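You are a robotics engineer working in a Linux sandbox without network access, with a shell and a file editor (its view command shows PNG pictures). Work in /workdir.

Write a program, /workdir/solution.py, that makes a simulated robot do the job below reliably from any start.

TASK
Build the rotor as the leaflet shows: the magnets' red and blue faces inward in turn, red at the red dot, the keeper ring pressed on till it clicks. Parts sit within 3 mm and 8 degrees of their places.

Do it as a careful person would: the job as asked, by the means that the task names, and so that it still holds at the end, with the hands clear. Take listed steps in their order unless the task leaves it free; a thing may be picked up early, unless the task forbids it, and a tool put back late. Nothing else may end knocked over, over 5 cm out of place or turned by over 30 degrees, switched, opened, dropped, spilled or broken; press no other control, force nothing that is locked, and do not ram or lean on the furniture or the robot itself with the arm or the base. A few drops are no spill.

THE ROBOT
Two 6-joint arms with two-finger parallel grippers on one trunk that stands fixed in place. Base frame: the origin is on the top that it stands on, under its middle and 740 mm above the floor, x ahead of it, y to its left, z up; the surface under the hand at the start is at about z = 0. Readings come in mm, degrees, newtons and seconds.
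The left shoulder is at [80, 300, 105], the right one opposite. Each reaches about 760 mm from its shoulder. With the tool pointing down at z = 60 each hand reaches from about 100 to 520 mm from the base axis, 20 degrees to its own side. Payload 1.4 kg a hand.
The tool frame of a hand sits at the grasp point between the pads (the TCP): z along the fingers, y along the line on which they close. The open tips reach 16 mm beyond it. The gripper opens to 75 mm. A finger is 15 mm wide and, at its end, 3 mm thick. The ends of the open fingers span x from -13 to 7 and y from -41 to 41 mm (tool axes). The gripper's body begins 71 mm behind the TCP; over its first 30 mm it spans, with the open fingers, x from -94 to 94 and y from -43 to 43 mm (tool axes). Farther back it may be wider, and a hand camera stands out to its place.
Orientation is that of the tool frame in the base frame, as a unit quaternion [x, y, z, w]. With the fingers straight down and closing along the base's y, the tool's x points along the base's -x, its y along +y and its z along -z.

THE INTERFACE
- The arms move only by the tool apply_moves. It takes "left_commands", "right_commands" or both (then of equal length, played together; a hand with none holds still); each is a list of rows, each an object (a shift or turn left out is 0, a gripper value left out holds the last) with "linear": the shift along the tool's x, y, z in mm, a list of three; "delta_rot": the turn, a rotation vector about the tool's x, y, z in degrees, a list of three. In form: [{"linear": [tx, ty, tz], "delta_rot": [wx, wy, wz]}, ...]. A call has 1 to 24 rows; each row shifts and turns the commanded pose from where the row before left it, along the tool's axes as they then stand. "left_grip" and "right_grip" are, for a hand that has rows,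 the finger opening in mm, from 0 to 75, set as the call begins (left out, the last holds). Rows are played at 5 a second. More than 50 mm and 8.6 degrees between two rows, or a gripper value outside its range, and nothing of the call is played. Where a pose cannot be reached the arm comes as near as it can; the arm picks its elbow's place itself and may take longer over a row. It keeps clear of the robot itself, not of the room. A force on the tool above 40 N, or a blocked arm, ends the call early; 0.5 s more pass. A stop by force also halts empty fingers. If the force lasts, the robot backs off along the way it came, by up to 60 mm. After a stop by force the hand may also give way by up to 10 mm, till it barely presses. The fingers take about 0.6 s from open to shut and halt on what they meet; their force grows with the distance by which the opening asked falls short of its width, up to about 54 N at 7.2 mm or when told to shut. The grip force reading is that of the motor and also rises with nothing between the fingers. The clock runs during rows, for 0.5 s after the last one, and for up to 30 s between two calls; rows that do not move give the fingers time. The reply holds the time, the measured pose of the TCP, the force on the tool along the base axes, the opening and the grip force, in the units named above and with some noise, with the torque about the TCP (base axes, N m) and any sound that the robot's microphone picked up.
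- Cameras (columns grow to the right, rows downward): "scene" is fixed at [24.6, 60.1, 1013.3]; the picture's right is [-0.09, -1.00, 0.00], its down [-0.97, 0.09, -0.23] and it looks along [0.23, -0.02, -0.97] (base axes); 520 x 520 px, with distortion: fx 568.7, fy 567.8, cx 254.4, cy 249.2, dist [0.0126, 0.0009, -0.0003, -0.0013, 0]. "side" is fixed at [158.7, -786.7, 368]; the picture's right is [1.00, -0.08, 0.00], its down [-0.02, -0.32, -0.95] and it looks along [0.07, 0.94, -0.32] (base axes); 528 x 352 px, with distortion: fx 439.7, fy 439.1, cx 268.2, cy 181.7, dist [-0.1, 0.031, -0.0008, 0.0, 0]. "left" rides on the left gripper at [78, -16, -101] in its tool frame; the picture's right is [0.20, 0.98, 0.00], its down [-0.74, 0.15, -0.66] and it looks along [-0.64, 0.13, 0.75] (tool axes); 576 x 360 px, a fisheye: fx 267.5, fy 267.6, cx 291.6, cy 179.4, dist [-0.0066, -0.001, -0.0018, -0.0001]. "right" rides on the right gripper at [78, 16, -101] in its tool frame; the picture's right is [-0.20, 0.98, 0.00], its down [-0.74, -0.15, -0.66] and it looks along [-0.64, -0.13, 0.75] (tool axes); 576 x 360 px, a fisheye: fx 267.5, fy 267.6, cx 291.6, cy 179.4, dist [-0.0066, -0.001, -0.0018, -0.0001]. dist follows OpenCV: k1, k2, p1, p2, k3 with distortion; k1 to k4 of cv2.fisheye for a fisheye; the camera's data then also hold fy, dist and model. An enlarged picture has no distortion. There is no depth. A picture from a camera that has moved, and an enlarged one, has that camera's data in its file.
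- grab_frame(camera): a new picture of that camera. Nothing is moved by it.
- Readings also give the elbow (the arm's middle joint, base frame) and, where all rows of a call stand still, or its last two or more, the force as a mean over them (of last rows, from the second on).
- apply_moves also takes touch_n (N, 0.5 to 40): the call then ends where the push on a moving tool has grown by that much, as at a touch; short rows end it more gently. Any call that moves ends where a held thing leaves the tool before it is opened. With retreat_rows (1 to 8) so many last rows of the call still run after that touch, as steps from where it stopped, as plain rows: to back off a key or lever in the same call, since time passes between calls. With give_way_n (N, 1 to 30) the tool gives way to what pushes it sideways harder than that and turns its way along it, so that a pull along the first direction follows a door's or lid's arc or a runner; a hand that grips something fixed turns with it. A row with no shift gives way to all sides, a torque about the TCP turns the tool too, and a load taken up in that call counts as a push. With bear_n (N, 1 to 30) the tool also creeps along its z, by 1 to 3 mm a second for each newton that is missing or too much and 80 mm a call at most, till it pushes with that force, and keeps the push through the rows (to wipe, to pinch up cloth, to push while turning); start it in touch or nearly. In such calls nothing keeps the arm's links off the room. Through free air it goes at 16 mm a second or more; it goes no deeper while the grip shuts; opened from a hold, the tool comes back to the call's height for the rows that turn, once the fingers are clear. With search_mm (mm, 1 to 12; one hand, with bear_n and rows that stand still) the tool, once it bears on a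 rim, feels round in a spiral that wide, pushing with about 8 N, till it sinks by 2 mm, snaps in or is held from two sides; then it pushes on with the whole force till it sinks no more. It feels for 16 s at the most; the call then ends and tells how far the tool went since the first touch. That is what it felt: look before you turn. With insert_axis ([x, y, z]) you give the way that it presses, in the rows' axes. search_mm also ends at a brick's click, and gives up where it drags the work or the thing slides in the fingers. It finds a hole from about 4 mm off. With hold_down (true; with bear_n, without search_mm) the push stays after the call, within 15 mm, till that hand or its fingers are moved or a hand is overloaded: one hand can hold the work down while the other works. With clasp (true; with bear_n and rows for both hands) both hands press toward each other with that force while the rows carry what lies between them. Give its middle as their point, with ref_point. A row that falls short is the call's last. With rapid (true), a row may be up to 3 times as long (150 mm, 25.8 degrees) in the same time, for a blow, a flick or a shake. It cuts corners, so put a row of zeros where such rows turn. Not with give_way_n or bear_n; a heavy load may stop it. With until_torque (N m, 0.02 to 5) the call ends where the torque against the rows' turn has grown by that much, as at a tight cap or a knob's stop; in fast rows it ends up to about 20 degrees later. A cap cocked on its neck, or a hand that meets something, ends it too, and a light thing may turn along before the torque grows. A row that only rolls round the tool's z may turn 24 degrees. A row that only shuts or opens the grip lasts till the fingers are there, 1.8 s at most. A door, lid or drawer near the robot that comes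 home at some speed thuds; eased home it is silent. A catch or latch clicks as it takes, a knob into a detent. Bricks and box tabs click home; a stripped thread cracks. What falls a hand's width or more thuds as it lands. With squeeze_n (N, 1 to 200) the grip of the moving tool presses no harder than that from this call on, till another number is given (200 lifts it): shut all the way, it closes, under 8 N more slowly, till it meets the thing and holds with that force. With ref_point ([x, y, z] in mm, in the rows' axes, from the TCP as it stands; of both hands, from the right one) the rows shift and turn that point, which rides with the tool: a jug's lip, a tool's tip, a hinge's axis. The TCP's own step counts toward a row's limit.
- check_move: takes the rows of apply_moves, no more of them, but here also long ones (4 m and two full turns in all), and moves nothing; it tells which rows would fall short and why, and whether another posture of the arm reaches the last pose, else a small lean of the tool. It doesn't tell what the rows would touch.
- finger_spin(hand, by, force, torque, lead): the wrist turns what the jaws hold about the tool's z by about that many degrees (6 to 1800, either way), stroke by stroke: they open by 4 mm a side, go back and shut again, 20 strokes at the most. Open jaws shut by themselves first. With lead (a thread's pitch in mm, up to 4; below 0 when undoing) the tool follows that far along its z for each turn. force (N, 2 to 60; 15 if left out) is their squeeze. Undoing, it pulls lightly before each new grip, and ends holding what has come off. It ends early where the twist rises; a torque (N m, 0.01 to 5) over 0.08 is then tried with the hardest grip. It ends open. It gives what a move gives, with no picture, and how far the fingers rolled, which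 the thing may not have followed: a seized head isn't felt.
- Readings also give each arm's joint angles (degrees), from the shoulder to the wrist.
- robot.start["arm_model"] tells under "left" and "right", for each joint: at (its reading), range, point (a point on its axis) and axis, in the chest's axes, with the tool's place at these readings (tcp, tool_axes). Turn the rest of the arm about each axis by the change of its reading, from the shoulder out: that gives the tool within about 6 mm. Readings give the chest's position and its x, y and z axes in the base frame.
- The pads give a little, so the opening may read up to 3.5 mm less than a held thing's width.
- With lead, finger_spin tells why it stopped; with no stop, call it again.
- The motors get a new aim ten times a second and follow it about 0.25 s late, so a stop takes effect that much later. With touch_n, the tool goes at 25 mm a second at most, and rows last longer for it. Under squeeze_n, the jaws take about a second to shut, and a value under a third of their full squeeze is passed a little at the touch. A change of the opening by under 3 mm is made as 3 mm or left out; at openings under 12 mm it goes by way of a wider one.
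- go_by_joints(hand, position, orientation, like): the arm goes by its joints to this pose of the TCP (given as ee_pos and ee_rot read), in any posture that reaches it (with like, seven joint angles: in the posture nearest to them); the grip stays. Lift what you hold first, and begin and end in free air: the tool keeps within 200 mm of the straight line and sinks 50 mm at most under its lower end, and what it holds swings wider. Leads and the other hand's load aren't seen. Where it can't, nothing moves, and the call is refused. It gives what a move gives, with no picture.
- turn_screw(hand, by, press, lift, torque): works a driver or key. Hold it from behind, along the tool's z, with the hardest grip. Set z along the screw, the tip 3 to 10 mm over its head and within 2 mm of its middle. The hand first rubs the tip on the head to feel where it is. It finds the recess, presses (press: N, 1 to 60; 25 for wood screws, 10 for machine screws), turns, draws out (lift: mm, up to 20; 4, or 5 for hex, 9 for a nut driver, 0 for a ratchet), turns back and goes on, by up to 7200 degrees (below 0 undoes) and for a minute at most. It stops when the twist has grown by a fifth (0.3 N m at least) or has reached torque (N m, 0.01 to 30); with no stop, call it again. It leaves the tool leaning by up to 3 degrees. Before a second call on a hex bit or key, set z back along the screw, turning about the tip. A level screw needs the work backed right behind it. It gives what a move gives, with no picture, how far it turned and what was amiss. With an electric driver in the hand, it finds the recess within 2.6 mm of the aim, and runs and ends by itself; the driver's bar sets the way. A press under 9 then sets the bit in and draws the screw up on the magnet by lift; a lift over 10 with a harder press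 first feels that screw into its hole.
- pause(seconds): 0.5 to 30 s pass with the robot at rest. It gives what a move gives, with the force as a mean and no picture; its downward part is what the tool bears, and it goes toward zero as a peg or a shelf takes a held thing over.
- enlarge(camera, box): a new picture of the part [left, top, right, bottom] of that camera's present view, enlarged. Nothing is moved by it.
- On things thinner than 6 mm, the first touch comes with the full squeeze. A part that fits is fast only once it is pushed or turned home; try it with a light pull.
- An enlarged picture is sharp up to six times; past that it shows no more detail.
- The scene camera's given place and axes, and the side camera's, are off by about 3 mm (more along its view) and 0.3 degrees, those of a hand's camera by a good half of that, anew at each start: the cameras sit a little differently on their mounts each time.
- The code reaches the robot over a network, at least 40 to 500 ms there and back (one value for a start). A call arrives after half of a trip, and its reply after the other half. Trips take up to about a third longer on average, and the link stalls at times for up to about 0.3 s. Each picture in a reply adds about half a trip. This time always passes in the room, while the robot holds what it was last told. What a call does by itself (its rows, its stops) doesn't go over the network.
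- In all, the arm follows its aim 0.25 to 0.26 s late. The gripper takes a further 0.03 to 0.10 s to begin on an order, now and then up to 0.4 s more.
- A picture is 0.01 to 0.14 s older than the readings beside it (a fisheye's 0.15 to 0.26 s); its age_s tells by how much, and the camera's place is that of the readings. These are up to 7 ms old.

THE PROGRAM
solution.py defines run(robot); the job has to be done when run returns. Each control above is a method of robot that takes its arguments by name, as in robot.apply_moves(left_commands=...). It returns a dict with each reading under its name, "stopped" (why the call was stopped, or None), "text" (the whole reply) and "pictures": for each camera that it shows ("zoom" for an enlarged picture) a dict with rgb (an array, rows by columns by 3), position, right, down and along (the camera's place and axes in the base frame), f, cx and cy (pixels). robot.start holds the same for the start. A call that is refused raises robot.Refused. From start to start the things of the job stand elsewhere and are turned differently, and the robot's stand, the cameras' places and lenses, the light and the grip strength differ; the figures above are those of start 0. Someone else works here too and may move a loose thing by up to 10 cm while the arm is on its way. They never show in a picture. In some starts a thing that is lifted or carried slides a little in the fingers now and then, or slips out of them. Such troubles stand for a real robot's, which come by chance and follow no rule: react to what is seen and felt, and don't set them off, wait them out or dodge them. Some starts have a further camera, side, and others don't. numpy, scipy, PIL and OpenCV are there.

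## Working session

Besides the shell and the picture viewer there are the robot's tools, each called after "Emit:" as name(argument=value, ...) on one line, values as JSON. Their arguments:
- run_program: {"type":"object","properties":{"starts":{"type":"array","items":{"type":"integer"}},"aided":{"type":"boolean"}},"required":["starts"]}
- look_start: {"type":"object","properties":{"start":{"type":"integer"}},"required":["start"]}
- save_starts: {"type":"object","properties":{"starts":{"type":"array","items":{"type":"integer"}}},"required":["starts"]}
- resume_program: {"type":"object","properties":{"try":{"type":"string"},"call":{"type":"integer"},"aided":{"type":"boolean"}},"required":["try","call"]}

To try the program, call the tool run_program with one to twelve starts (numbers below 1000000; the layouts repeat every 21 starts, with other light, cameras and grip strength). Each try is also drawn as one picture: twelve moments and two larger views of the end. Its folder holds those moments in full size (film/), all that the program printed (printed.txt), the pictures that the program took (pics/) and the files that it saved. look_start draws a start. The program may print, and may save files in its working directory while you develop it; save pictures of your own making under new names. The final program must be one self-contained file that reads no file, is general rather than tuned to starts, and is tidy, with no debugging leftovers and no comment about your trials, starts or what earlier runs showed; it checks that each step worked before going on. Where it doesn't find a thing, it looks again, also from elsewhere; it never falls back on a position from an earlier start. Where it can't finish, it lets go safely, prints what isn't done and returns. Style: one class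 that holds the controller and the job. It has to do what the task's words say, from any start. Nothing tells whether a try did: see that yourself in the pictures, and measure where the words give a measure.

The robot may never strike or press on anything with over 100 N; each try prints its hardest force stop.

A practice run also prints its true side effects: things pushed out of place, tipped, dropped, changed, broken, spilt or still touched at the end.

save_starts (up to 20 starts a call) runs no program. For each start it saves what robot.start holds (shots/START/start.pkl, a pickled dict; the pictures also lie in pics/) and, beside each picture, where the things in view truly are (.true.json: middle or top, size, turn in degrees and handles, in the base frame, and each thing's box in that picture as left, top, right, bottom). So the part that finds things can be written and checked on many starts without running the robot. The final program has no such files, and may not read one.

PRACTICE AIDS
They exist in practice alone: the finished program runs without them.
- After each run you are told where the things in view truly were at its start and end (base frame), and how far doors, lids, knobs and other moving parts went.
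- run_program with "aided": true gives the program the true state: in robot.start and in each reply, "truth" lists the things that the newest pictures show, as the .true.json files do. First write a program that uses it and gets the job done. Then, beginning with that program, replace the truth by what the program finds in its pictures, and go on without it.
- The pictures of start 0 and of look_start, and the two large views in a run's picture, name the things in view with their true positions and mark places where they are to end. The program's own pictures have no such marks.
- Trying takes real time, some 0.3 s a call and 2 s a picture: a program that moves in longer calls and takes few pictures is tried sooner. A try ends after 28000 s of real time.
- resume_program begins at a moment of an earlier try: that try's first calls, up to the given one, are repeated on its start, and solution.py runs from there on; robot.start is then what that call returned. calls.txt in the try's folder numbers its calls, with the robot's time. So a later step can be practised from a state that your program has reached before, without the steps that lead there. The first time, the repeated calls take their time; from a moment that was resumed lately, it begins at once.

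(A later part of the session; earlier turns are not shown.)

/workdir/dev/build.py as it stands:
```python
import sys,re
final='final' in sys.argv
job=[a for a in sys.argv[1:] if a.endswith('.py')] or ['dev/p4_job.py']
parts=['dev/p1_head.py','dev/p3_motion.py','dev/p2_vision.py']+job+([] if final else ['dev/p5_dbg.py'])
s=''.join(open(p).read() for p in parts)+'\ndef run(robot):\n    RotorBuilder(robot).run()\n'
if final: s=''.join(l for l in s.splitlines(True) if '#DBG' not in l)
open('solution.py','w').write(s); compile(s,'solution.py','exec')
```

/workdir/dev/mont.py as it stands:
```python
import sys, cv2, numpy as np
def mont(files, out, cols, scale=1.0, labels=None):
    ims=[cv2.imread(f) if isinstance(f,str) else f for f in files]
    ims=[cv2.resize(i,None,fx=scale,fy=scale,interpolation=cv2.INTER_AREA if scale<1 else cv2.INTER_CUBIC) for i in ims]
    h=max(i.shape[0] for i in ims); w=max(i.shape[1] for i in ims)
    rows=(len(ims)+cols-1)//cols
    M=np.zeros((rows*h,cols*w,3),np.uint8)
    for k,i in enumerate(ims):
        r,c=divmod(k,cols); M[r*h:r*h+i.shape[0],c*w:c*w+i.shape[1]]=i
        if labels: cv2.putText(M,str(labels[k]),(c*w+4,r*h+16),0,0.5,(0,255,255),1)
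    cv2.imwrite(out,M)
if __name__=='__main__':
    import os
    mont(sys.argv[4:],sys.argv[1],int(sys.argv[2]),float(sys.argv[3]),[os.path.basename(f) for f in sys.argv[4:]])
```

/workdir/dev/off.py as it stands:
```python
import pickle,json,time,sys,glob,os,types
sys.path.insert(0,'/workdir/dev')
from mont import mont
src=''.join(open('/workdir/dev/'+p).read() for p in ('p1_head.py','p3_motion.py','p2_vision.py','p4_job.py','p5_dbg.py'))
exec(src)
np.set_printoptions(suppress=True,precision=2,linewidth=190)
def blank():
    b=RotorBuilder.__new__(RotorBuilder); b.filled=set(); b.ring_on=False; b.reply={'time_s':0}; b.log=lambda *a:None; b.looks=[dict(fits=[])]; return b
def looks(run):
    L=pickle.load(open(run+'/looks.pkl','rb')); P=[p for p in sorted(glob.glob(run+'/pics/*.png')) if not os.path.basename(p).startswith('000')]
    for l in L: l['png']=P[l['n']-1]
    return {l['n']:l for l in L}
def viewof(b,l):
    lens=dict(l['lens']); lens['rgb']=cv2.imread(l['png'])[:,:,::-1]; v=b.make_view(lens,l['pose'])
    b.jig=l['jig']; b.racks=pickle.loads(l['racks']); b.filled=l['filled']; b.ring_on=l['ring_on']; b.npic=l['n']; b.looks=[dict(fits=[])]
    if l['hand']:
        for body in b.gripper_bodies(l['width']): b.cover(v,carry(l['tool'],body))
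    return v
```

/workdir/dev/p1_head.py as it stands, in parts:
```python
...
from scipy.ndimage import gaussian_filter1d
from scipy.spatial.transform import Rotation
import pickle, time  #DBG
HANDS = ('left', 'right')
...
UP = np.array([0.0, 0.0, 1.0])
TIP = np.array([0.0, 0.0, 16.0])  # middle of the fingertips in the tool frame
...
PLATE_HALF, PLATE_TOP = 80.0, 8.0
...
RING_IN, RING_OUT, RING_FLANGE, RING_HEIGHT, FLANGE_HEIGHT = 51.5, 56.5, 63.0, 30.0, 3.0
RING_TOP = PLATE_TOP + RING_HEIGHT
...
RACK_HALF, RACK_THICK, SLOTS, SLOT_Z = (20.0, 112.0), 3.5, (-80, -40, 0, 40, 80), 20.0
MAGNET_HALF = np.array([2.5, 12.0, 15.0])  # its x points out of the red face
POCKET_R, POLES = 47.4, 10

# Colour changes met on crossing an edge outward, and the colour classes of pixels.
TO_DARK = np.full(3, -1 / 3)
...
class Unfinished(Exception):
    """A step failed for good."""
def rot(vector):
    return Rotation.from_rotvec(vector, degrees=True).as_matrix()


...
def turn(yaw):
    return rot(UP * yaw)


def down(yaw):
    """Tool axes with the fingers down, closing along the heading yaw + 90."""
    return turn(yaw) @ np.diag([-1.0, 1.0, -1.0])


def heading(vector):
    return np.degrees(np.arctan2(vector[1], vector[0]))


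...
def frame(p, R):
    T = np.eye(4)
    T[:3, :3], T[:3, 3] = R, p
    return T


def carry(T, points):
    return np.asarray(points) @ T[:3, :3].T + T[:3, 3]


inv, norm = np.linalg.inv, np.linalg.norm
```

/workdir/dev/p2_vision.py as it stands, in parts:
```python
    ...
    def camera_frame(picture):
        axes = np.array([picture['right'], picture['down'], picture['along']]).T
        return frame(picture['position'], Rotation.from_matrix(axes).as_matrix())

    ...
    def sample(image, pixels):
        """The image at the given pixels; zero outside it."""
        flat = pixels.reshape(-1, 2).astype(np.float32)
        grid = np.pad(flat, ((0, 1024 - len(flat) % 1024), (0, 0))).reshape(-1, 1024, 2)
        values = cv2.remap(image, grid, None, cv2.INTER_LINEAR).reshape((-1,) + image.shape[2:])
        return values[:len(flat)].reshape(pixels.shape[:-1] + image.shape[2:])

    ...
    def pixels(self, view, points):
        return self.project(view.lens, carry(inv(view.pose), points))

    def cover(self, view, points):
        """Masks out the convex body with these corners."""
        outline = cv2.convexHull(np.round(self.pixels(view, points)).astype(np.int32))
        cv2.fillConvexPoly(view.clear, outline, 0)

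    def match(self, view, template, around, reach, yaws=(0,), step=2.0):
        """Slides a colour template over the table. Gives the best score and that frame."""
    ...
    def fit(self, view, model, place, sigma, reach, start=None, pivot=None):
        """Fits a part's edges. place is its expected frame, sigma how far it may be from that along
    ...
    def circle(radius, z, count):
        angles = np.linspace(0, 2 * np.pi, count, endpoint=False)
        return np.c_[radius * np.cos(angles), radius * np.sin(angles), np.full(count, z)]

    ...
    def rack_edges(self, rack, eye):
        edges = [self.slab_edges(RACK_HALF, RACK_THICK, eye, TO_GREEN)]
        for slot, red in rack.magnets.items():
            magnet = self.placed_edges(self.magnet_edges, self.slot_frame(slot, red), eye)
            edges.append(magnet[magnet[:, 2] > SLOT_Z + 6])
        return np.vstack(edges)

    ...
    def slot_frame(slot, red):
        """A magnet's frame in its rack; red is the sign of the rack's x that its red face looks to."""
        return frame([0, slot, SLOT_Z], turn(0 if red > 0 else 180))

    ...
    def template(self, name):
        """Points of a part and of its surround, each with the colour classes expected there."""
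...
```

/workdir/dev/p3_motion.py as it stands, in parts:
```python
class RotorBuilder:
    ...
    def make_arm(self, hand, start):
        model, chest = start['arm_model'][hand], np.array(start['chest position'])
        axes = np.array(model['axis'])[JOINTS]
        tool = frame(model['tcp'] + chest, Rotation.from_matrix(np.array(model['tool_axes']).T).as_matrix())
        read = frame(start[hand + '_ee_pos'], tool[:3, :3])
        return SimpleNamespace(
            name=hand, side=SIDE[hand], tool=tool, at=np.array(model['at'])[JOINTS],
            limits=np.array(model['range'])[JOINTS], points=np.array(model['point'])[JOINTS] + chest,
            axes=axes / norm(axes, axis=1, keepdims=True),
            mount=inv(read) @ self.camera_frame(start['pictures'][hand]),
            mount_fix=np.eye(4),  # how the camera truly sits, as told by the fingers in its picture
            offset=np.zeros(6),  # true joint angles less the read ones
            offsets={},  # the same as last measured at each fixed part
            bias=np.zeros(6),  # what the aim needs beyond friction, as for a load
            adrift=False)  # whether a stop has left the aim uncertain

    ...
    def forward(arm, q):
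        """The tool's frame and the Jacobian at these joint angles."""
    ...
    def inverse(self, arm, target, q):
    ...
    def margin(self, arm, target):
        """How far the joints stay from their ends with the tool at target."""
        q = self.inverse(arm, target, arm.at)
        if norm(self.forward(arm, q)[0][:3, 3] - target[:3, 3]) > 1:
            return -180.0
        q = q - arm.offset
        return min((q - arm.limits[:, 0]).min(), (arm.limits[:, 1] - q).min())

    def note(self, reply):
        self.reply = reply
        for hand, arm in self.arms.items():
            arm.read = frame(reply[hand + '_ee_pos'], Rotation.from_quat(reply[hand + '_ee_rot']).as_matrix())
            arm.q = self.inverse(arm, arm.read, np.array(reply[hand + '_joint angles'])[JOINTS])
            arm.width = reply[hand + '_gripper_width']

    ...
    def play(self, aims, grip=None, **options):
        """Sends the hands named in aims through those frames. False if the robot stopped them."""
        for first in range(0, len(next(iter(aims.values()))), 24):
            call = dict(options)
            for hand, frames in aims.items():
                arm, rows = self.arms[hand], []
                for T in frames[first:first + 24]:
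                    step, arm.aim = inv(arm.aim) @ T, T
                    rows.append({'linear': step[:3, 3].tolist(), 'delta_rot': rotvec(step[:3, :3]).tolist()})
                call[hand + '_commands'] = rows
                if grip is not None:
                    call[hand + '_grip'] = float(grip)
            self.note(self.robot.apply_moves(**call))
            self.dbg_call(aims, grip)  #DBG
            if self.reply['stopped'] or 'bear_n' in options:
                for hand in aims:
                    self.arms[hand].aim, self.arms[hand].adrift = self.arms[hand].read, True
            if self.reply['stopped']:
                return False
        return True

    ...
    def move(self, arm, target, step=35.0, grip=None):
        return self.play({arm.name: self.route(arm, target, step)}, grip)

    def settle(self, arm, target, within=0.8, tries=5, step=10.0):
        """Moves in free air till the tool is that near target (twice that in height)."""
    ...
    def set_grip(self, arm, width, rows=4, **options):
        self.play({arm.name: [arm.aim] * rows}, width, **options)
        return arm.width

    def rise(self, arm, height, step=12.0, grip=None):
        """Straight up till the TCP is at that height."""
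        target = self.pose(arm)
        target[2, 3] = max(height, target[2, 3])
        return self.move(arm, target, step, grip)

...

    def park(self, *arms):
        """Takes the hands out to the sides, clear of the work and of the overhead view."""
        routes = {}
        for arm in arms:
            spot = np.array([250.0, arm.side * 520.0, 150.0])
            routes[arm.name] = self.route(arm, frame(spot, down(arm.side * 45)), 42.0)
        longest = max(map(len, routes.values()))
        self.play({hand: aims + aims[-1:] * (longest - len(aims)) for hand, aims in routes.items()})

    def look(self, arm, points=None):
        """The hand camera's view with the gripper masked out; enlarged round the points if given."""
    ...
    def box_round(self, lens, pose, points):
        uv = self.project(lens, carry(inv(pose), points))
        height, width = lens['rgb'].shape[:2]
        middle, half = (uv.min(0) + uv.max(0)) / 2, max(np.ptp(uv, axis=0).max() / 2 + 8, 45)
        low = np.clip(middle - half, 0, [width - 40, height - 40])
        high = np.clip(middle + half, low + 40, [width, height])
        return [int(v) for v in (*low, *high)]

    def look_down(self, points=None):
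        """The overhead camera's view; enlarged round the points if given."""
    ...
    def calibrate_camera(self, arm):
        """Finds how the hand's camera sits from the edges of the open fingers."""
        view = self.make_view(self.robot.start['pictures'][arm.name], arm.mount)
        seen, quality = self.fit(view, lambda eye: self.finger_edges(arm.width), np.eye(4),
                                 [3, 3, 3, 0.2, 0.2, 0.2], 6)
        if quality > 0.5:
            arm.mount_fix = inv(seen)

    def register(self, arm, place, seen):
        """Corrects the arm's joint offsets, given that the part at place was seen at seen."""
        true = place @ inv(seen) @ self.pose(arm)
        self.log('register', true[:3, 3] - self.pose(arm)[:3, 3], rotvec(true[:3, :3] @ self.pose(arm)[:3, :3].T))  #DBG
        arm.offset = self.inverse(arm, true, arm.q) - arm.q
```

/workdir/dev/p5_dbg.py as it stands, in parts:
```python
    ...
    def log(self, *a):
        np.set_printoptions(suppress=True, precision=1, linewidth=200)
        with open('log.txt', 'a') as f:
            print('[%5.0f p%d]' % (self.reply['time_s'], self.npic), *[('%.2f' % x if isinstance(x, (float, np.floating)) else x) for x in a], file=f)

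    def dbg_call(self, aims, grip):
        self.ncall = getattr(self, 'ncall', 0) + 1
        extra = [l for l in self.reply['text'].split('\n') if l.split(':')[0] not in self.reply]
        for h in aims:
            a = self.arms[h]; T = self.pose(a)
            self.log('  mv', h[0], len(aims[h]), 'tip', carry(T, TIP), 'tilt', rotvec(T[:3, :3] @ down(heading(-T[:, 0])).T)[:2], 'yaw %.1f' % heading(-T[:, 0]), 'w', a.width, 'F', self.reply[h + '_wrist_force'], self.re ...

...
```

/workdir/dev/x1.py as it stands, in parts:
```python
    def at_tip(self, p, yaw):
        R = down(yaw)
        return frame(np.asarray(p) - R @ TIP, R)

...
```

```bash
cd /workdir; python3 - <<'E'
p='dev/p1_head.py'; s=open(p).read()
s=s.replace("    return Rotation.from_rotvec(vector, degrees=True).as_matrix()","    return cv2.Rodrigues(np.radians(np.asarray(vector, float)))[0]")
s=s.replace("from scipy.spatial.transform","from scipy.optimize import linear_sum_assignment\nfrom scipy.spatial.transform")
s=s.replace('''def carry(T, points):''','''def at_tip(p, yaw, lean=0.0):
    """The tool with its fingertips at p, leaning about the line on which they close."""
    R = down(yaw) @ rot([0, lean, 0])
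    return frame(np.asarray(p) - R @ TIP, R)


def shifted(T, shift):
    return frame(T[:3, 3] + shift, T[:3, :3])


def at_height(T, z):
    """The tool frame T moved up or down till its fingertips are at z."""
    return shifted(T, UP * (z - carry(T, TIP)[2]))


def carry(T, points):''')
open(p,'w').write(s)
p='dev/p3_motion.py'; s=open(p).read()
s=s.replace("""            if self.reply['stopped'] or 'bear_n' in options:
""","""            if self.reply['stopped'] or 'bear_n' in options or 'out of reach' in self.reply['text']:
""")
a=s.index("    def rise("); b=s.index("    def park(")
s=s[:a]+'''    def rise(self, arm, height, step=10.0, grip=None):
        """Straight up till the fingertips are at that height."""
        target = at_height(self.pose(arm), height)
        for _ in range(4):
            if carry(self.pose(arm), TIP)[2] > height - 4:
                break
            self.move(arm, target, step, grip)
            if not arm.adrift:
                break
            arm.aim = arm.read
        self.regain_aim(arm)

    def regain_aim(self, arm):
        """After a stop, in free air: gives the arm an aim that is known exactly."""
        if arm.adrift:
            aim = self.forward(arm, arm.q + arm.bias)[0]
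            try:
                self.note(self.robot.go_by_joints(
                    hand=arm.name, position=aim[:3, 3].tolist(), like=self.reply[arm.name + '_joint angles'],
                    orientation=Rotation.from_matrix(aim[:3, :3]).as_quat().tolist()))
            except self.robot.Refused:
                return
            arm.aim, arm.adrift = aim, False

    def travel(self, arm, target, where=None, grip=None):
        """Over the work to target, with the other arm out of the way. where names the part it goes to."""
        other = self.arms[HANDS[arm.side > 0]]
        if not other.parked:
            self.park(other)
        self.rise(arm, CLEAR)
        arm.offset, arm.parked = arm.offsets.get(where, arm.offset), False
        self.move(arm, target, 35.0, grip)
        self.regain_aim(arm)

'''+s[b:]
s=s.replace("""            spot = np.array([250.0, arm.side * 520.0, 150.0])
""","""            self.rise(arm, CLEAR)
            spot, arm.parked = np.array([250.0, arm.side * 520.0, 150.0]), True
""")
s=s.replace("            adrift=False)","            parked=False, adrift=False)")
s=s.replace("""        self.log('register'""","""        self.log('register'""")
s=s.replace("""    def register(self, arm, place, seen):""","""    def register(self, arm, where, place, seen):""")
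s=s.replace("        arm.offset = self.inverse(arm, true, arm.q) - arm.q\n","        arm.offset = arm.offsets[where] = self.inverse(arm, true, arm.q) - arm.q\n\n")
open(p,'w').write(s)
p='dev/p1_head.py'; s=open(p).read()
s=s.replace("# Colour changes met","""CLEAR = 70.0  # fingertip height at which a held part passes over everything
MAGNET_GRIP, RING_GRIP = 8.0, 12.0  # how far the fingertips reach down on them
LEANS = (0, 7, -7, 14, -14, 21, -21)

# Colour changes met""")
open(p,'w').write(s)
p='dev/p5_dbg.py'; s=open(p).read()
a=s.index("        extra = ["); b=s.index("        for h in aims:")
s=s[:a]+"""        extra = [l for l in self.reply['text'].split('\\n') if l.split(':')[0] not in self.reply and 'joints allow' not in l and not l.startswith('stopped')]
"""+s[b:]
s+='''    def dbg_truth(self, what, near, r=70):
        t = self.robot.grab_frame(camera='scene').get('truth') or []; self.npic += 1
        for x in t:
            if norm(np.array(x['centre'][:2]) - near[:2]) < r:
                self.log('   TRUTH', what, x['name'][:7], x['centre'], 'yaw', x.get('yaw'), 'tilt', x.get('tilt'), x.get('foot_top_z'))

    def dbg_side(self, points):
        lens = self.robot.start['pictures'].get('side')
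        if lens:
            self.robot.enlarge(camera='side', box=self.box_round(lens, self.camera_frame(lens), points)); self.npic += 1

'''
open(p,'w').write(s)
E
cat > dev/p4_job.py <<'E'

    # ------------------------------------------------------------------ finding the parts

    def survey(self):
        """Finds the jig, the racks and the magnets' colours from above."""
        self.park(*self.arms.values())
        view = self.look_down()
        score, jig = self.match(view, self.template('jig'), (350, 0), 300, range(0, 360, 10), 3.0)
        self.jig, quality = self.fit(self.look_down(carry(jig, self.circle(100, 0, 8))), self.jig_edges, jig,
                                     [5, 5, 0.05, 0.01, 0.01, 5], 6)
        self.log('jig', score, quality, self.jig[:3, 3], heading(self.jig[:, 0]))  #DBG
        for side in (1, -1):
            score, place = self.match(view, self.template('rack'), self.jig[:2, 3] + [-50, side * 230], 160,
                                      range(-12, 13, 3))
            rack = SimpleNamespace(name=f'rack {side}', place=place, magnets={})
            close = self.look_down(carry(place, [[0, -112, 0], [0, 112, 0]]))
            rack.place, quality = self.fit(close, lambda eye: self.rack_edges(rack, eye), place,
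                                           [4, 4, 0.05, 0.01, 0.01, 3], 5)
            rack.magnets = {slot: self.red_side(close, rack.place @ self.slot_frame(slot, 1)) for slot in SLOTS}
            self.log('rack', score, quality, rack.place[:3, 3], heading(rack.place[:, 0]), rack.magnets)  #DBG
            self.racks.append(rack)

    def red_side(self, view, place):
        """To which side of place's x a standing magnet shows its red face; 0 if there is none."""
        x = np.arange(-12, 12.1, 0.4)
        grid = np.stack(np.meshgrid(x, np.linspace(-7, 7, 8), [MAGNET_HALF[2]], indexing='ij'), -1)[:, :, 0]
        classes = self.sample(view.classes[:, :, 2:4].copy(), self.pixels(view, carry(place, grid)))
        red, blue = (classes.mean(1).T + 1) * 0.2
        self.log('red_side', red.sum(), blue.sum(), red @ x / (red.sum() + 1e-6), blue @ x / (blue.sum() + 1e-6))  #DBG
        if red.sum() + blue.sum() < 1.5:
            return 0
        if min(red.sum(), blue.sum()) < 0.2:
            return int(np.sign(carry(inv(place), view.pose[:3, 3])[0] * (red.sum() - blue.sum())))
        return int(np.sign(red @ x / red.sum() - blue @ x / blue.sum()))

    def see_jig(self, arm, view):
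        """Corrects the arm's pose by the jig in its picture."""
        known = 'jig' in arm.offsets
        start = None if known else self.match(view, self.template('jig'), self.jig[:2, 3], 45,
                                              heading(self.jig[:, 0]) + np.arange(-8, 9, 4))[1]
        seen, quality = self.fit(view, self.jig_edges, self.jig, [4, 4, 4, 1, 1, 1] if known else [20, 20, 20, 6, 6, 6],
                                 5 if known else 8, start, self.pose(arm)[:3, 3])
        if quality > 0.5:
            self.register(arm, 'jig', self.jig, seen)
        return quality > 0.5

    def see_rack(self, arm, rack):
        """Corrects the arm's pose by the rack in its picture."""
        view, known = self.look(arm), rack.name in arm.offsets
        seen, quality = self.fit(view, lambda eye: self.rack_edges(rack, eye), rack.place,
                                 [3, 3, 3, 0.7, 0.7, 0.7] if known else [8, 8, 6, 1.5, 1.5, 2], 4 if known else 10,
                                 None, self.pose(arm)[:3, 3])
        if quality > 0.5:
            self.register(arm, rack.name, rack.place, seen)
        return quality > 0.5

    def meet_jig(self, arm):
        """The arm's first look at the jig, which tells how far its readings are off."""
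        way = self.jig[:3, 3] - arm.points[0] * [1, 1, 0]
        spot = self.jig[:3, 3] - way / norm(way) * 45 + UP * 100
        pose = self.easiest(arm, [(abs(lean), at_tip(spot, heading(way), lean)) for lean in range(0, -45, -5)], 10)
        self.travel(arm, pose)
        if not self.see_jig(arm, self.look(arm)):
            raise Unfinished('the jig is not seen from the hand')

    def easiest(self, arm, options, margin=6.0):
        """The cheapest of the (cost, tool frame) options that leaves the joints that margin."""
        return min(options, key=lambda option: option[0] + 20 * max(0, margin - self.margin(arm, option[1])))[1]

    # ------------------------------------------------------------------ the steel ring

    def fit_ring(self):
        arm = self.arms['left']
        self.park(*self.arms.values())
        score, place = self.match(self.look_down(), self.template('ring'), (350, 0), 520)
        self.log('ring', score, place[:3, 3])  #DBG
        bearing = heading(arm.points[0] - place[:3, 3])
        grip = at_tip([54, 0, RING_HEIGHT - RING_GRIP], 90)
        place = frame(place[:3, 3], turn(bearing))
        self.travel(arm, at_height(place @ grip, 75), grip=36)
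        for z in (75, 46):
            self.settle(arm, at_height(place @ grip, z), 2.5)
            view = self.look(arm)
            score, start = self.match(view, self.template('ring'), place[:2, 3], 40, [bearing])
            seen, quality = self.fit(view, self.ring_edges, start, [5, 5, 4, 0.7, 0.7, 0.01], 4)
            place = frame(seen[:3, 3] * [1, 1, 0], turn(bearing))
            self.register(arm, 'ring', place, seen)
        self.settle(arm, at_height(place @ grip, 40), 1.2)
        self.move(arm, place @ grip, 6)
        self.set_grip(arm, 0, 6)
        held = inv(self.pose(arm)) @ place
        self.rise(arm, CLEAR, 6)
        self.settle(arm, at_height(place @ grip, CLEAR), 2)
        goal = frame(self.jig[:3, 3] + UP * PLATE_TOP, turn(heading(arm.points[0] - self.jig[:3, 3])))
        self.travel(arm, shifted(goal, UP * 40) @ inv(held), 'jig')
        for height in (40, 24):
            self.settle(arm, shifted(goal, UP * height) @ inv(held), 1.5)
            view = self.look(arm)
            seen, quality = self.fit(view, self.ring_edges, self.pose(arm) @ held, [2, 2, 2, 3, 3, 0.01], 5, None,
                                     carry(self.pose(arm), TIP))
            held = inv(self.pose(arm)) @ seen
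            self.cover_ring(view, seen)
            self.see_jig(arm, view)
        self.settle(arm, shifted(goal, UP * 22) @ inv(held))
        self.dbg_truth('ring hover', self.jig[:3, 3])  #DBG
        self.move(arm, shifted(goal, UP * -3) @ inv(held), 4)
        self.log('ring at', (inv(goal) @ self.pose(arm) @ held)[:3, 3])  #DBG
        self.dbg_truth('ring down', self.jig[:3, 3])  #DBG
        arm.bias[:] = 0
        self.move(arm, goal @ inv(held), 4)
        self.set_grip(arm, 20)
        self.rise(arm, CLEAR)
        self.ring_on = True
        self.see_jig(arm, self.look(arm))
        self.dbg_truth('ring free', self.jig[:3, 3])  #DBG

    def cover_ring(self, view, place):
        for k in range(24):
            self.cover(view, np.vstack([carry(place @ frame([0, 0, 0], turn(15 * j)), [
                [RING_IN - 1, 0, 0], [RING_IN - 1, 0, RING_HEIGHT + 1], [RING_OUT + 1, 0, RING_HEIGHT + 1],
                [RING_FLANGE + 1, 0, FLANGE_HEIGHT], [RING_FLANGE + 1, 0, 0]]) for j in (k, k + 1)]))

    # ------------------------------------------------------------------ the magnets

    def pocket_frame(self, pocket, radius=POCKET_R):
        """Where the magnet of that pocket belongs: red face inward at the dot and at every second one."""
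        return self.jig @ frame(turn(36 * pocket) @ [radius, 0, PLATE_TOP + MAGNET_HALF[2]],
                                turn(36 * pocket + (0 if pocket % 2 else 180)))

    def plan_magnets(self):
        """Gives each empty pocket a magnet, an arm and a grip with which both ends of the way are in reach."""
        pockets = [k for k in range(POLES) if k not in self.filled]
        sources = [(rack, slot) for rack in self.racks for slot in rack.magnets]
        grips = [(arm, abs(lean), at_tip(UP * (MAGNET_HALF[2] - MAGNET_GRIP), yaw, lean))
                 for arm in self.arms.values() for yaw in (90, -90) for lean in LEANS]

        def strain(places):
            return np.array([[20 * max(0, 6 - self.margin(arm, at_height(place @ grip, CLEAR)))
                              for arm, _, grip in grips] for place in places])

        cost = (strain(map(self.pocket_frame, pockets))[:, None] + [lean ** 2 / 20 for _, lean, _ in grips]
                + strain(rack.place @ self.slot_frame(slot, rack.magnets[slot]) for rack, slot in sources))
        plan = {}
        for i, j in zip(*linear_sum_assignment(cost.min(2))):
            arm, lean, grip = grips[cost[i, j].argmin()]
            plan[pockets[i]] = arm, grip, *sources[j]
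            self.log('plan', pockets[i], arm.name, lean, sources[j][0].name, sources[j][1], cost[i, j].min())  #DBG
        return plan

    def take_magnet(self, arm, grip, rack, slot):
        place = rack.place @ self.slot_frame(slot, rack.magnets[slot])
        self.travel(arm, at_height(place @ grip, CLEAR), rack.name, 24)
        self.see_rack(arm, rack)
        self.settle(arm, at_height(place @ grip, 44), 2)
        self.see_rack(arm, rack)
        self.settle(arm, at_height(place @ grip, 41), 1.0)
        self.move(arm, place @ grip, 4)
        self.set_grip(arm, 0, 5)
        held = inv(self.pose(arm)) @ place
        del rack.magnets[slot]
        self.rise(arm, CLEAR, 8)
        return held

    def see_held_magnet(self, arm, held):
        place = self.pose(arm) @ held
        view = self.look(arm, carry(place, self.circle(20, -15, 6).tolist() + [[0, 0, 20]]))
        seen, quality = self.fit(view, self.magnet_edges, place, [1, 2, 2, 5, 1, 1], 4, None, carry(self.pose(arm), TIP))
        return inv(self.pose(arm)) @ seen

    def cover_magnet(self, view, place):
        corners = np.array(np.meshgrid([-1, 1], [-1, 1], [-1, 1])).reshape(3, -1).T
        self.cover(view, carry(place, corners * (MAGNET_HALF + 1)))

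    def insert_magnet(self, arm, held, pocket):
        entry, goal = self.pocket_frame(pocket, POCKET_R - 1.8), self.pocket_frame(pocket)
        self.travel(arm, shifted(entry, UP * 40) @ inv(held), 'jig')
        held = self.see_held_magnet(arm, held)
        for height in (40, 35):
            self.settle(arm, shifted(entry, UP * height) @ inv(held), 1.5)
            view = self.look(arm)
            self.cover_magnet(view, self.pose(arm) @ held)
            self.see_jig(arm, view)
        self.settle(arm, shifted(entry, UP * 34) @ inv(held))
        self.dbg_truth('hover', goal[:3, 3], 12)  #DBG
        self.move(arm, shifted(entry, UP * 19) @ inv(held), 4)
        self.log('mid', (inv(goal) @ self.pose(arm) @ held)[:3, 3])  #DBG
        self.look(arm)
        self.move(arm, at_height(goal @ inv(held), RING_TOP + 1.5), 3)
        self.log('low', (inv(goal) @ self.pose(arm) @ held)[:3, 3])  #DBG
        self.dbg_truth('low', goal[:3, 3], 12)  #DBG
        self.look(arm)
        self.set_grip(arm, 14)
        self.dbg_truth('open', goal[:3, 3], 12)  #DBG
        self.rise(arm, 60)
        self.filled.add(pocket)
        self.look(arm, carry(self.jig, self.circle(60, 30, 8)))
        self.dbg_truth('free', self.jig[:3, 3])  #DBG

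    def run(self):
        for arm in self.arms.values():
            self.calibrate_camera(arm)
        self.survey()
        for hand in ('right', 'left'):
            self.meet_jig(self.arms[hand])
        self.fit_ring()
        plan = self.plan_magnets()
        for pocket in (0, 2, 1):
            arm, grip, rack, slot = plan[pocket]
            self.insert_magnet(arm, self.take_magnet(arm, grip, rack, slot), pocket)
E
python3 dev/build.py; cat > dev/t_lean.py <<'E'
exec(open('dev/off.py').read())
print(at_tip([0,0,0],0,-20)[:3,2], down(0))
E
python3 dev/t_lean.py
```

```text
[ 0.34  0.   -0.94] [[-1.  0.  0.]
 [ 0.  1.  0.]
 [ 0.  0. -1.]]
```

Emit:
run_program(starts=[0], aided=true)

```text
start 0: the program ran to its end; ended at 217 s after 133 calls; force stops 0; side effects: none; picture: runs/011_start0/film.png
truly, at the start (base frame, mm): steel rotor ring middle [379.0, 299.0, 15.0], turned 144.0 degrees; rotor magnet middle [235.0, 335.0, 20.0], turned -90.0 degrees; rotor magnet middle [235.0, 295.0, 20.0], turned -90.0 degrees; rotor magnet middle [235.0, 255.0, 20.0], turned 90.0 degrees; rotor magnet middle [235.0, 215.0, 20.0], turned -90.0 degrees; rotor magnet middle [235.0, 175.0, 20.0], turned 90.0 degrees; rotor magnet middle [235.0, -115.0, 20.0], turned 90.0 degrees; rotor magnet middle [235.0, -155.0, 20.0], turned 90.0 degrees; rotor magnet middle [235.0, -195.0, 20.0], turned -90.0 degrees; rotor magnet middle [235.0, -235.0, 20.0], turned 90.0 degrees; rotor magnet middle [235.0, -275.0, 20.0], turned -90.0 degrees; keeper ring middle [363.0, -204.0, 6.0], turned 174.0 degrees; leaflet middle [576.0, -59.0, 133.0], turned -98.0 degrees
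truly, at the end (base frame, mm): steel rotor ring middle [320.0, 30.0, 25.0], turned 93.0 degrees; rotor magnet middle [235.0, 335.0, 20.0], turned -90.0 degrees; rotor magnet middle [335.0, 75.0, 25.0], turned -18.0 degrees; rotor magnet middle [358.0, 57.0, 25.0], turned 126.0 degrees; rotor magnet middle [367.0, 30.0, 25.0], turned -90.0 degrees; rotor magnet middle [235.0, -115.0, 20.0], turned 90.0 degrees; rotor magnet middle [235.0, -155.0, 20.0], turned 90.0 degrees; rotor magnet middle [235.0, -195.0, 20.0], turned -90.0 degrees; rotor magnet middle [235.0, -235.0, 20.0], turned 90.0 degrees; rotor magnet middle [235.0, -275.0, 20.0], turned -90.0 degrees; keeper ring middle [363.0, -204.0, 6.0], turned 174.0 degrees; leaflet middle [576.0, -59.0, 133.0], turned -98.0 degrees; long axle middle [235.0, -965.0, 101.0], turned -90.0 degrees
```

```bash
cd /workdir; grep -v "red_side" runs/011_start0/log.txt | cut -c1-170 | sed 's/  */ /g' | awk 'NR<=125'; grep red_side runs/011_start0/log.txt | cut -c10-
```

```text
[ 0 p0] fit [-0.7 0.1 -0. 0. -0. -0. ] q 1.00 n 98
[ 0 p0] fit [-0.5 -1.5 -2.3 0. -0. 0. ] q 0.94 n 98
[ 3 p0] mv l 10 tip [247.6 521.6 132. ] tilt [-0.1 0.6] yaw 44.9 w 75.00 F [-1.1, -1.6, -1.9] 
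[ 3 p0] mv r 10 tip [ 247.9 -520.9 131.2] tilt [0.3 0.6] yaw -45.2 w 75.00 F [-3.8, 2.9, -1.8] 
[ 3 p2] fit [-0.7 -1.7 0. -0. 0. 0. ] q 0.78 n 401
[ 3 p2] jig 0.96 0.78 [325.3 31.3 0. ] 0.01
[ 3 p3] fit [-1.7 0.3 0. 0. -0. -0. ] q 0.93 n 170
[ 3 p3] rack 0.95 0.93 [239.6 257.6 0. ] -0.04 {-80: 1, -40: -1, 0: 1, 40: -1, 80: -1}
[ 3 p4] fit [-1.9 0.3 0. -0. -0. -0. ] q 1.00 n 170
[ 3 p4] rack 0.95 1.00 [ 239.4 -194.4 0. ] -0.02 {-80: -1, -40: 1, 0: -1, 40: 1, 80: 1}
[ 11 p4] mv r 18 tip [297.1 -3.3 99.1] tilt [ 3.9 -2.7] yaw 51.2 w 75.00 F [-2.4, -3.0, -1.8] 
[ 11 p5] fit [ -1.9 -10.4 1.2 -0.1 3.5 -0.6] q 0.94 n 333
[ 11 p5] register [ 1.8 10.4 -1.1] [ 0.1 -3.5 0.6]
[ 16 p5] mv r 19 tip [ 249.1 -519.9 131.3] tilt [0.6 0.3] yaw -45.5 w 75.00 F [-2.6, 2.7, -1.8] 
[ 21 p5] mv l 17 tip [289.8 61. 99. ] tilt [-0.7 0.8] yaw -45.5 w 75.00 F [-3.6, 3.4, -0.6] 
[ 21 p6] fit [-3.5 -2.9 1.8 0.3 0. -3.6] q 0.99 n 336
[ 21 p6] register [ 3.3 3.1 -1.8] [-0.3 -0. 3.6]
[ 26 p6] mv l 17 tip [247.7 521.9 132.1] tilt [-0.2 0.9] yaw 44.9 w 75.00 F [-2.5, -2.7, -2.9] 
[ 26 p6] mv r 17 tip [ 249.4 -521. 132.8] tilt [-0.1 0.3] yaw -44.7 w 75.00 F [-0.1, 0.0, -1.4] 
[ 26 p7] ring 0.91 [386. 302. 0.]
[ 32 p7] mv l 22 tip [331.4 300.1 72.7] tilt [-0.4 0.4] yaw -89.8 w 36.00 F [0.0, 0.4, 1.6] 
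[ 32 p7] settle 0 [-0.5 -1.4 -2.3] bias [0. 0. 0. 0. 0. 0.]
[ 32 p8] fit [-0.6 1.8 -2.4 -0.3 -0.1 -0. ] q 0.74 n 256
[ 32 p8] register [-0.2 0.4 2.3] [-0.3 -0.1 0. ]
[ 35 p8] mv l 4 tip [325.9 301.5 44.7] tilt [-0.1 0. ] yaw -89.8 w 36.00 F [-0.1, 0.1, 1.0] 
[ 35 p8] settle 1 [-0.7 -0.3 -1.3] bias [-0. 0. -0.1 0.1 0. 0. ]
[ 35 p9] fit [-1.8 0.1 0.1 -0.2 -0.1 0. ] q 0.75 n 248
[ 35 p9] register [-0.1 0.2 -0.2] [-0.2 -0.1 -0. ]
[ 37 p9] mv l 2 tip [325.6 301.9 37.3] tilt [0.1 0.5] yaw -89.8 w 36.00 F [1.2, -0.3, 1.2] 
[ 38 p9] mv l 2 tip [325.1 301.7 40.2] tilt [0. 0.1] yaw -89.7 w 36.00 F [1.2, 0.2, -0.8] 
[ 39 p9] mv l 2 tip [326.3 302.3 39.4] tilt [-0.1 0. ] yaw -89.6 w 36.00 F [-1.7, -0.1, -0.3] 
[ 39 p9] settle 3 [-0.1 0.5 -0.6] bias [ 0. -0.1 -0.3 0.1 0.1 0.1]
[ 41 p9] mv l 5 tip [326.4 300.7 17.8] tilt [-0.1 0. ] yaw -89.8 w 36.00 F [-0.1, 0.6, 0.2] 
[ 44 p9] mv l 6 tip [327.2 301.6 17.3] tilt [ 0.3 -0.2] yaw -89.7 w 6.30 F [0.9, -0.6, 0.8] 
[ 46 p9] mv l 10 tip [316.2 302.6 62.2] tilt [0.5 2.7] yaw -89.7 w 6.30 F [0.5, 0.0, -7.4] 
[ 48 p9] mv l 3 tip [316.3 301. 61.7] tilt [-0.6 2.7] yaw -89.8 w 6.30 F [-1.1, -0.4, -7.7] 
[ 50 p9] mv l 3 tip [319.7 299.7 64.9] tilt [-0.4 1.8] yaw -89.5 w 6.30 F [-0.1, 1.4, -6.7] 
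[ 51 p9] mv l 2 tip [321.3 301.6 66.5] tilt [-0.3 1.4] yaw -89.4 w 6.30 F [-2.0, -0.1, -6.7] 
[ 52 p9] mv l 2 tip [324.3 300.3 68.8] tilt [-0.3 0.6] yaw -89.8 w 6.30 F [0.9, 0.1, -6.7] 
[ 54 p9] mv l 2 tip [324.5 301.9 69.1] tilt [-0.1 0.5] yaw -89.4 w 6.30 F [0.8, -0.5, -5.7] 
[ 54 p9] settle 5 [-1.7 0.1 -0.9] bias [ 0.1 -0.9 -1.1 -0.9 1.2 0.1]
[ 56 p9] mv l 9 tip [284.4 69.2 62.2] tilt [0.5 0.2] yaw -135.9 w 6.00 F [-1.9, 2.7, -6.5] 
[ 58 p9] mv l 2 tip [286.7 70.7 63.3] tilt [0.4 0.2] yaw -135.2 w 6.00 F [-0.6, -1.9, -5.4] 
[ 59 p9] mv l 2 tip [286.2 68.6 63.9] tilt [ 0.2 -0. ] yaw -135.5 w 6.00 F [0.6, -1.2, -5.7] 
[ 60 p9] mv l 2 tip [287.3 69.5 64.7] tilt [ 0.1 -0.2] yaw -135.4 w 6.00 F [-0.1, -0.6, -6.6] 
[ 60 p9] settle 3 [-0.4 0.5 -0.7] bias [ 0.1 -1.1 -1.3 -1. 1.4 0.1]
[ 60 p10] fit [ 0.5 0. -0.8 -0.7 -2. -0. ] q 0.22 n 206
[ 60 p10] fit [ 1.5 -2.1 2. -0.1 -0.4 0.3] q 0.95 n 205
[ 60 p10] register [-1.5 2.1 -2. ] [ 0.1 0.4 -0.3]
[ 62 p10] mv l 3 tip [286.4 69.8 50.2] tilt [-1.5 -0.9] yaw -135.4 w 6.00 F [2.2, -2.5, -3.2] 
[ 64 p10] mv l 2 tip [287.4 69.6 50. ] tilt [-1.6 -1. ] yaw -135.4 w 6.00 F [0.6, -3.0, -5.0] 
[ 64 p10] settle 2 [-0.6 0.9 -0.2] bias [ 0.1 -1.2 -1.1 -1.4 1.5 0.1]
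[ 64 p11] fit [ 0.1 0.2 -0.2 -0.3 0.4 -0. ] q 0.23 n 205
[ 64 p11] fit [-0.1 -0.5 0.1 -0. 0. 0.1] q 0.98 n 173
[ 64 p11] register [ 0.1 0.5 -0.1] [ 0. -0. -0.1]
[ 66 p11] mv l 2 tip [287.6 69.2 47.9] tilt [-1.7 -0.7] yaw -135.4 w 6.00 F [-1.2, 1.6, -4.6] 
[ 67 p11] mv l 2 tip [287.6 69.3 48.7] tilt [-1.7 -0.8] yaw -135.4 w 6.00 F [-1.9, 0.6, -6.0] 
[ 69 p11] mv l 2 tip [287.4 68.9 48.3] tilt [-1.7 -0.8] yaw -135.4 w 6.00 F [-1.8, 1.4, -6.1] 
[ 70 p11] mv l 2 tip [287.8 69.1 48.5] tilt [-1.7 -0.8] yaw -135.4 w 6.00 F [-1.4, 2.4, -5.9] 
[ 70 p11] settle 4 [-0.6 0.4 0. ] bias [-0. -1.1 -1.3 -1.5 1.4 -0. ]
[ 70 p12] TRUTH ring hover steel r [319.0, 26.0, 45.0] yaw 92.00 tilt 2 [27.0, 63.0]
[ 73 p12] mv l 8 tip [288.1 72.3 28.7] tilt [-1.2 -0.6] yaw -135.0 w 6.00 F [-0.3, -0.1, 0.1] 
[ 73 p12] ring at [ 2.9 -2.9 1.7]
[ 73 p13] TRUTH ring down steel r [320.0, 30.0, 26.0] yaw 93.00 tilt 1 [10.0, 42.0]
[ 75 p13] mv l 3 tip [286.6 71.5 27.8] tilt [-1.3 -0.4] yaw -135.4 w 6.00 F [1.9, 0.1, 3.9] 
[ 77 p13] mv l 4 tip [285.7 71.5 25.3] tilt [-1.4 -0.4] yaw -135.5 w 20.10 F [-0.1, 0.0, 1.2] 
[ 79 p13] mv l 6 tip [285.8 73.6 68.9] tilt [-1.2 -0.3] yaw -135.5 w 20.10 F [0.6, -0.3, -0.9] 
[ 79 p14] fit [-1.6 -0. -0.8 -0.2 0.3 -0.1] q 0.98 n 263
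[ 79 p14] register [1.6 0. 0.8] [ 0.2 -0.3 0.1]
[ 79 p15] TRUTH ring free steel r [320.0, 30.0, 25.0] yaw 93.00 tilt 0 [10.0, 40.0]
[ 79 p15] plan 0 left 0 rack 1 -80 0.00
[ 79 p15] plan 1 left 0 rack 1 -40 0.00
[ 79 p15] plan 2 left 0 rack 1 0 0.00
[ 79 p15] plan 3 left 0 rack 1 40 0.00
[ 79 p15] plan 4 right 7 rack -1 40 2.45
[ 79 p15] plan 5 right 0 rack -1 -80 0.00
[ 79 p15] plan 6 right 0 rack -1 -40 0.00
[ 79 p15] plan 7 right 0 rack -1 0 0.00
[ 79 p15] plan 8 left 0 rack 1 80 0.00
[ 79 p15] plan 9 left 7 rack -1 80 2.45
[ 90 p15] mv l 36 tip [255.5 146.4 70.5] tilt [-0.3 -0.7] yaw 18.9 w 24.00 F [2.4, -1.9, 0.7] 
[ 93 p15] mv l 36 tip [240.4 180.7 71. ] tilt [ 0.1 -0.3] yaw 89.9 w 24.00 F [1.2, -1.1, 0.7] 
[ 93 p16] fit [-3.2 1.9 -3.9 0.1 -0.1 0.3] q 0.97 n 270
[ 93 p16] register [ 3.2 -1.9 3.9] [-0.1 0.1 -0.3]
[ 96 p16] mv l 5 tip [239.5 178.2 42.7] tilt [0. 0.1] yaw 89.8 w 24.00 F [-0.1, 0.3, 0.8] 
[ 96 p16] settle 1 [ 0.1 0.6 -1.3] bias [ 0.1 -0.1 -0.1 0.1 0. 0.2]
[ 96 p17] fit [-0.8 -0.6 -0.8 -0. 0. -0.3] q 0.97 n 211
[ 96 p17] register [0.8 0.6 0.8] [ 0. -0. 0.3]
[ 98 p17] mv l 2 tip [239.9 178.7 41.1] tilt [-0. 0.] yaw 90.0 w 24.00 F [0.8, 0.7, 1.4] 
[ 99 p17] mv l 2 tip [239.1 177.3 41.1] tilt [0.1 0. ] yaw 89.9 w 24.00 F [1.0, 1.1, 0.7] 
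[ 99 p17] settle 2 [-0.5 -0.4 0.1] bias [ 0.1 -0.1 -0. 0. -0. 0.2]
[ 101 p17] mv l 5 tip [238.8 178.7 25.5] tilt [-0. 0.2] yaw 90.2 w 24.00 F [-0.8, 0.4, 0.9] 
[ 103 p17] mv l 5 tip [239.4 178.5 24.8] tilt [-0. 0.2] yaw 90.1 w 3.90 F [-0.3, 0.1, 1.4] 
[ 106 p17] mv l 7 tip [238.4 179.2 69.6] tilt [-0.1 -0.1] yaw 90.1 w 3.90 F [0.0, 0.1, -1.7] 
[ 111 p17] mv l 29 tip [349.4 52. 66.7] tilt [0.2 0.1] yaw -64.2 w 3.90 F [-4.4, 5.2, -1.2] 
[ 113 p17] mv l 29 tip [368.6 30.2 66.8] tilt [ 0. -0.1] yaw -89.8 w 3.90 F [-3.3, 3.3, -0.3] 
[ 113 p18] fit [-0.2 0.5 0.3 1. 0.1 0.2] q 0.98 n 42
[ 115 p18] mv l 2 tip [369.4 30.9 66.7] tilt [1.1 0.1] yaw -90.3 w 3.90 F [-3.7, 1.9, -1.3] 
[ 115 p18] settle 1 [-1.4 -0. -0.8] bias [ 0.1 -0. -0.2 0.1 0. 0.3]
[ 115 p19] fit [ 0.5 2.3 -0.2 0.2 -0.3 -0.2] q 0.91 n 239
[ 115 p19] register [-0.5 -2.3 0.3] [-0.2 0.3 0.2]
[ 117 p19] mv l 2 tip [370.2 31.1 60.1] tilt [1.2 0.3] yaw -89.9 w 3.90 F [2.8, -2.4, 1.2] 
[ 117 p19] settle 1 [-0.5 0.1 -2.5] bias [ 0.1 -0.1 -0.3 0.1 0. 0.2]
[ 117 p20] fit [ 1.4 1.1 0.9 -0.1 -0.2 0.3] q 0.94 n 229
[ 117 p20] register [-1.5 -1.1 -0.9] [ 0.1 0.2 -0.3]
[ 120 p20] mv l 2 tip [369.7 30.2 60.7] tilt [1.1 0. ] yaw -90.0 w 3.90 F [5.0, -5.9, 1.7] 
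[ 121 p20] mv l 2 tip [370.3 31.2 60.5] tilt [1.2 0.1] yaw -89.9 w 3.90 F [1.1, -2.2, -0.7] 
[ 121 p20] settle 2 [-0.5 0.2 -1.1] bias [ 0. -0.2 -0.3 0.1 0.1 0.1]
[ 121 p21] TRUTH hover rotor m [365.0, 30.0, 57.0] yaw -90.00 tilt 1 [42.0, 72.0]
[ 123 p21] mv l 5 tip [369.8 30.7 47.5] tilt [ 0.8 -0. ] yaw -90.2 w 3.90 F [1.7, -2.8, 0.1] 
[ 123 p21] mid [ 2.9 0.3 19.9]
[ 126 p22] mv l 4 tip [372.5 31.1 38.8] tilt [ 0.9 -0.1] yaw -90.0 w 3.90 F [-2.0, 0.7, 0.0] 
[ 126 p22] low [ 0.1 -0.2 11.3]
[ 126 p23] TRUTH low rotor m [367.0, 30.0, 36.0] yaw -90.00 tilt 0 [21.0, 51.0]
[ 129 p24] mv l 4 tip [373. 31.3 39. ] tilt [ 1.1 -0.3] yaw -90.0 w 13.80 F [0.3, 0.4, 1.8] 
[ 129 p25] TRUTH open rotor m [367.0, 30.0, 25.0] yaw -90.00 tilt 0 [10.0, 40.0]
[ 131 p25] mv l 4 tip [371.8 31.2 58.1] tilt [ 1.2 -0.2] yaw -90.1 w 13.80 F [-1.0, 1.7, -1.5] 
[ 131 p27] TRUTH free steel r [320.0, 30.0, 25.0] yaw 93.00 tilt 0 [10.0, 40.0]
[ 131 p27] TRUTH free rotor m [367.0, 30.0, 25.0] yaw -90.00 tilt 0 [10.0, 40.0]
[ 134 p27] mv l 3 tip [371.4 31. 68.9] tilt [ 1.3 -0.1] yaw -90.1 w 13.80 F [-2.0, 1.0, -1.9] 
[ 140 p27] mv l 29 tip [260.2 226. 72.8] tilt [ 0.1 -1. ] yaw 64.1 w 24.00 F [1.8, -0.3, 0.1] 
[ 142 p27] mv l 29 tip [240.3 258.7 72.9] tilt [ 0.1 -1. ] yaw 90.0 w 24.00 F [2.2, 0.3, 1.7] 
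[ 142 p28] fit [-2.4 2.5 1. 0.3 0.3 0.3] q 0.97 n 265
[ 142 p28] register [ 2.4 -2.5 -1. ] [-0.3 -0.3 -0.3]
[ 144 p28] mv l 4 tip [239.7 259.3 44.7] tilt [ 0.1 -0.3] yaw 90.2 w 24.00 F [-1.1, -1.0, 1.6] 
] red_side 2.77 6.76 1.30 -4.05
] red_side 7.82 2.25 -4.60 1.03
] red_side 2.77 6.37 1.27 -3.89
] red_side 7.72 2.18 -4.57 0.98
] red_side 7.64 2.13 -4.51 0.95
] red_side 7.49 2.19 -4.51 0.98
] red_side 2.65 6.56 1.21 -4.05
] red_side 7.76 2.16 -4.63 0.97
] red_side 2.70 6.80 1.22 -4.14
] red_side 2.80 6.77 1.26 -4.12
```

```bash
cd /workdir; grep -v "red_side" runs/011_start0/log.txt | cut -c1-170 | sed 's/  */ /g' | awk 'NR>125' | grep -v " mv \|settle"; cd runs/011_start0; python3 ../../dev/mont.py ../../dev/m.png 2 0.62 fit_010_0.jpg fit_017_0.jpg fit_018_0.jpg fit_020_0.jpg
```

```text
[ 144 p29] fit [-0.3 0.3 -0.8 0.2 0. -0.1] q 0.98 n 262
[ 144 p29] register [ 0.3 -0.3 0.8] [-0.2 -0. 0.1]
[ 157 p30] fit [ 0.3 0.2 -0.1 0.5 0.4 0.2] q 0.98 n 49
[ 160 p31] fit [-0.5 0.4 -1.4 0.1 0.1 0.1] q 0.94 n 200
[ 160 p31] register [ 0.5 -0.4 1.4] [-0.1 -0.1 -0.1]
[ 162 p32] fit [-0.5 -0.5 0. -0.1 0. -0.1] q 0.95 n 197
[ 162 p32] register [ 0.5 0.5 -0. ] [ 0.1 -0. 0.1]
[ 162 p33] TRUTH hover rotor m [334.0, 73.0, 58.0] yaw -18.00 tilt 0 [43.0, 73.0]
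[ 166 p33] mid [ 2.7 1.1 20.9]
[ 168 p34] low [ 0.2 0.4 12.7]
[ 168 p35] TRUTH low rotor m [334.0, 74.0, 36.0] yaw -19.00 tilt 0 [21.0, 51.0]
[ 172 p37] TRUTH open rotor m [335.0, 75.0, 25.0] yaw -18.00 tilt 0 [10.0, 40.0]
[ 174 p39] TRUTH free steel r [320.0, 30.0, 25.0] yaw 93.00 tilt 0 [10.0, 40.0]
[ 174 p39] TRUTH free rotor m [335.0, 75.0, 25.0] yaw -18.00 tilt 0 [10.0, 40.0]
[ 174 p39] TRUTH free rotor m [367.0, 30.0, 25.0] yaw -90.00 tilt 0 [10.0, 40.0]
[ 181 p40] fit [ 0.8 -1.2 -0.2 0.1 -0.1 0. ] q 0.98 n 240
[ 181 p40] register [-0.8 1.2 0.2] [-0.1 0.1 -0. ]
[ 184 p41] fit [-0.1 -0.9 -0.4 -0.1 0. -0.2] q 0.99 n 187
[ 184 p41] register [0.1 0.9 0.4] [ 0.1 -0. 0.2]
[ 200 p42] fit [ 0.8 -0.3 0.5 -0.7 -0.3 0.1] q 0.98 n 42
[ 200 p43] fit [-0.7 -0.6 0.4 0.1 -0.1 -0.2] q 0.98 n 209
[ 200 p43] register [ 0.7 0.6 -0.4] [-0.1 0.1 0.2]
[ 205 p44] fit [ 0.1 0.4 -0.1 -0. 0. 0. ] q 0.99 n 204
[ 205 p44] register [-0.1 -0.4 0.1] [ 0. -0. -0.]
[ 205 p45] TRUTH hover rotor m [357.0, 57.0, 59.0] yaw 126.00 tilt 1 [44.0, 74.0]
[ 208 p45] mid [-1.8 0.5 17.4]
[ 210 p46] low [ 1. 0. 12.2]
[ 210 p47] TRUTH low rotor m [358.0, 58.0, 36.0] yaw 125.00 tilt 0 [21.0, 51.0]
[ 213 p49] TRUTH open rotor m [358.0, 57.0, 25.0] yaw 126.00 tilt 0 [10.0, 40.0]
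[ 216 p51] TRUTH free steel r [320.0, 30.0, 25.0] yaw 93.00 tilt 0 [10.0, 40.0]
[ 216 p51] TRUTH free rotor m [335.0, 75.0, 25.0] yaw -18.00 tilt 0 [10.0, 40.0]
[ 216 p51] TRUTH free rotor m [358.0, 57.0, 25.0] yaw 126.00 tilt 0 [10.0, 40.0]
[ 216 p51] TRUTH free rotor m [367.0, 30.0, 25.0] yaw -90.00 tilt 0 [10.0, 40.0]
```

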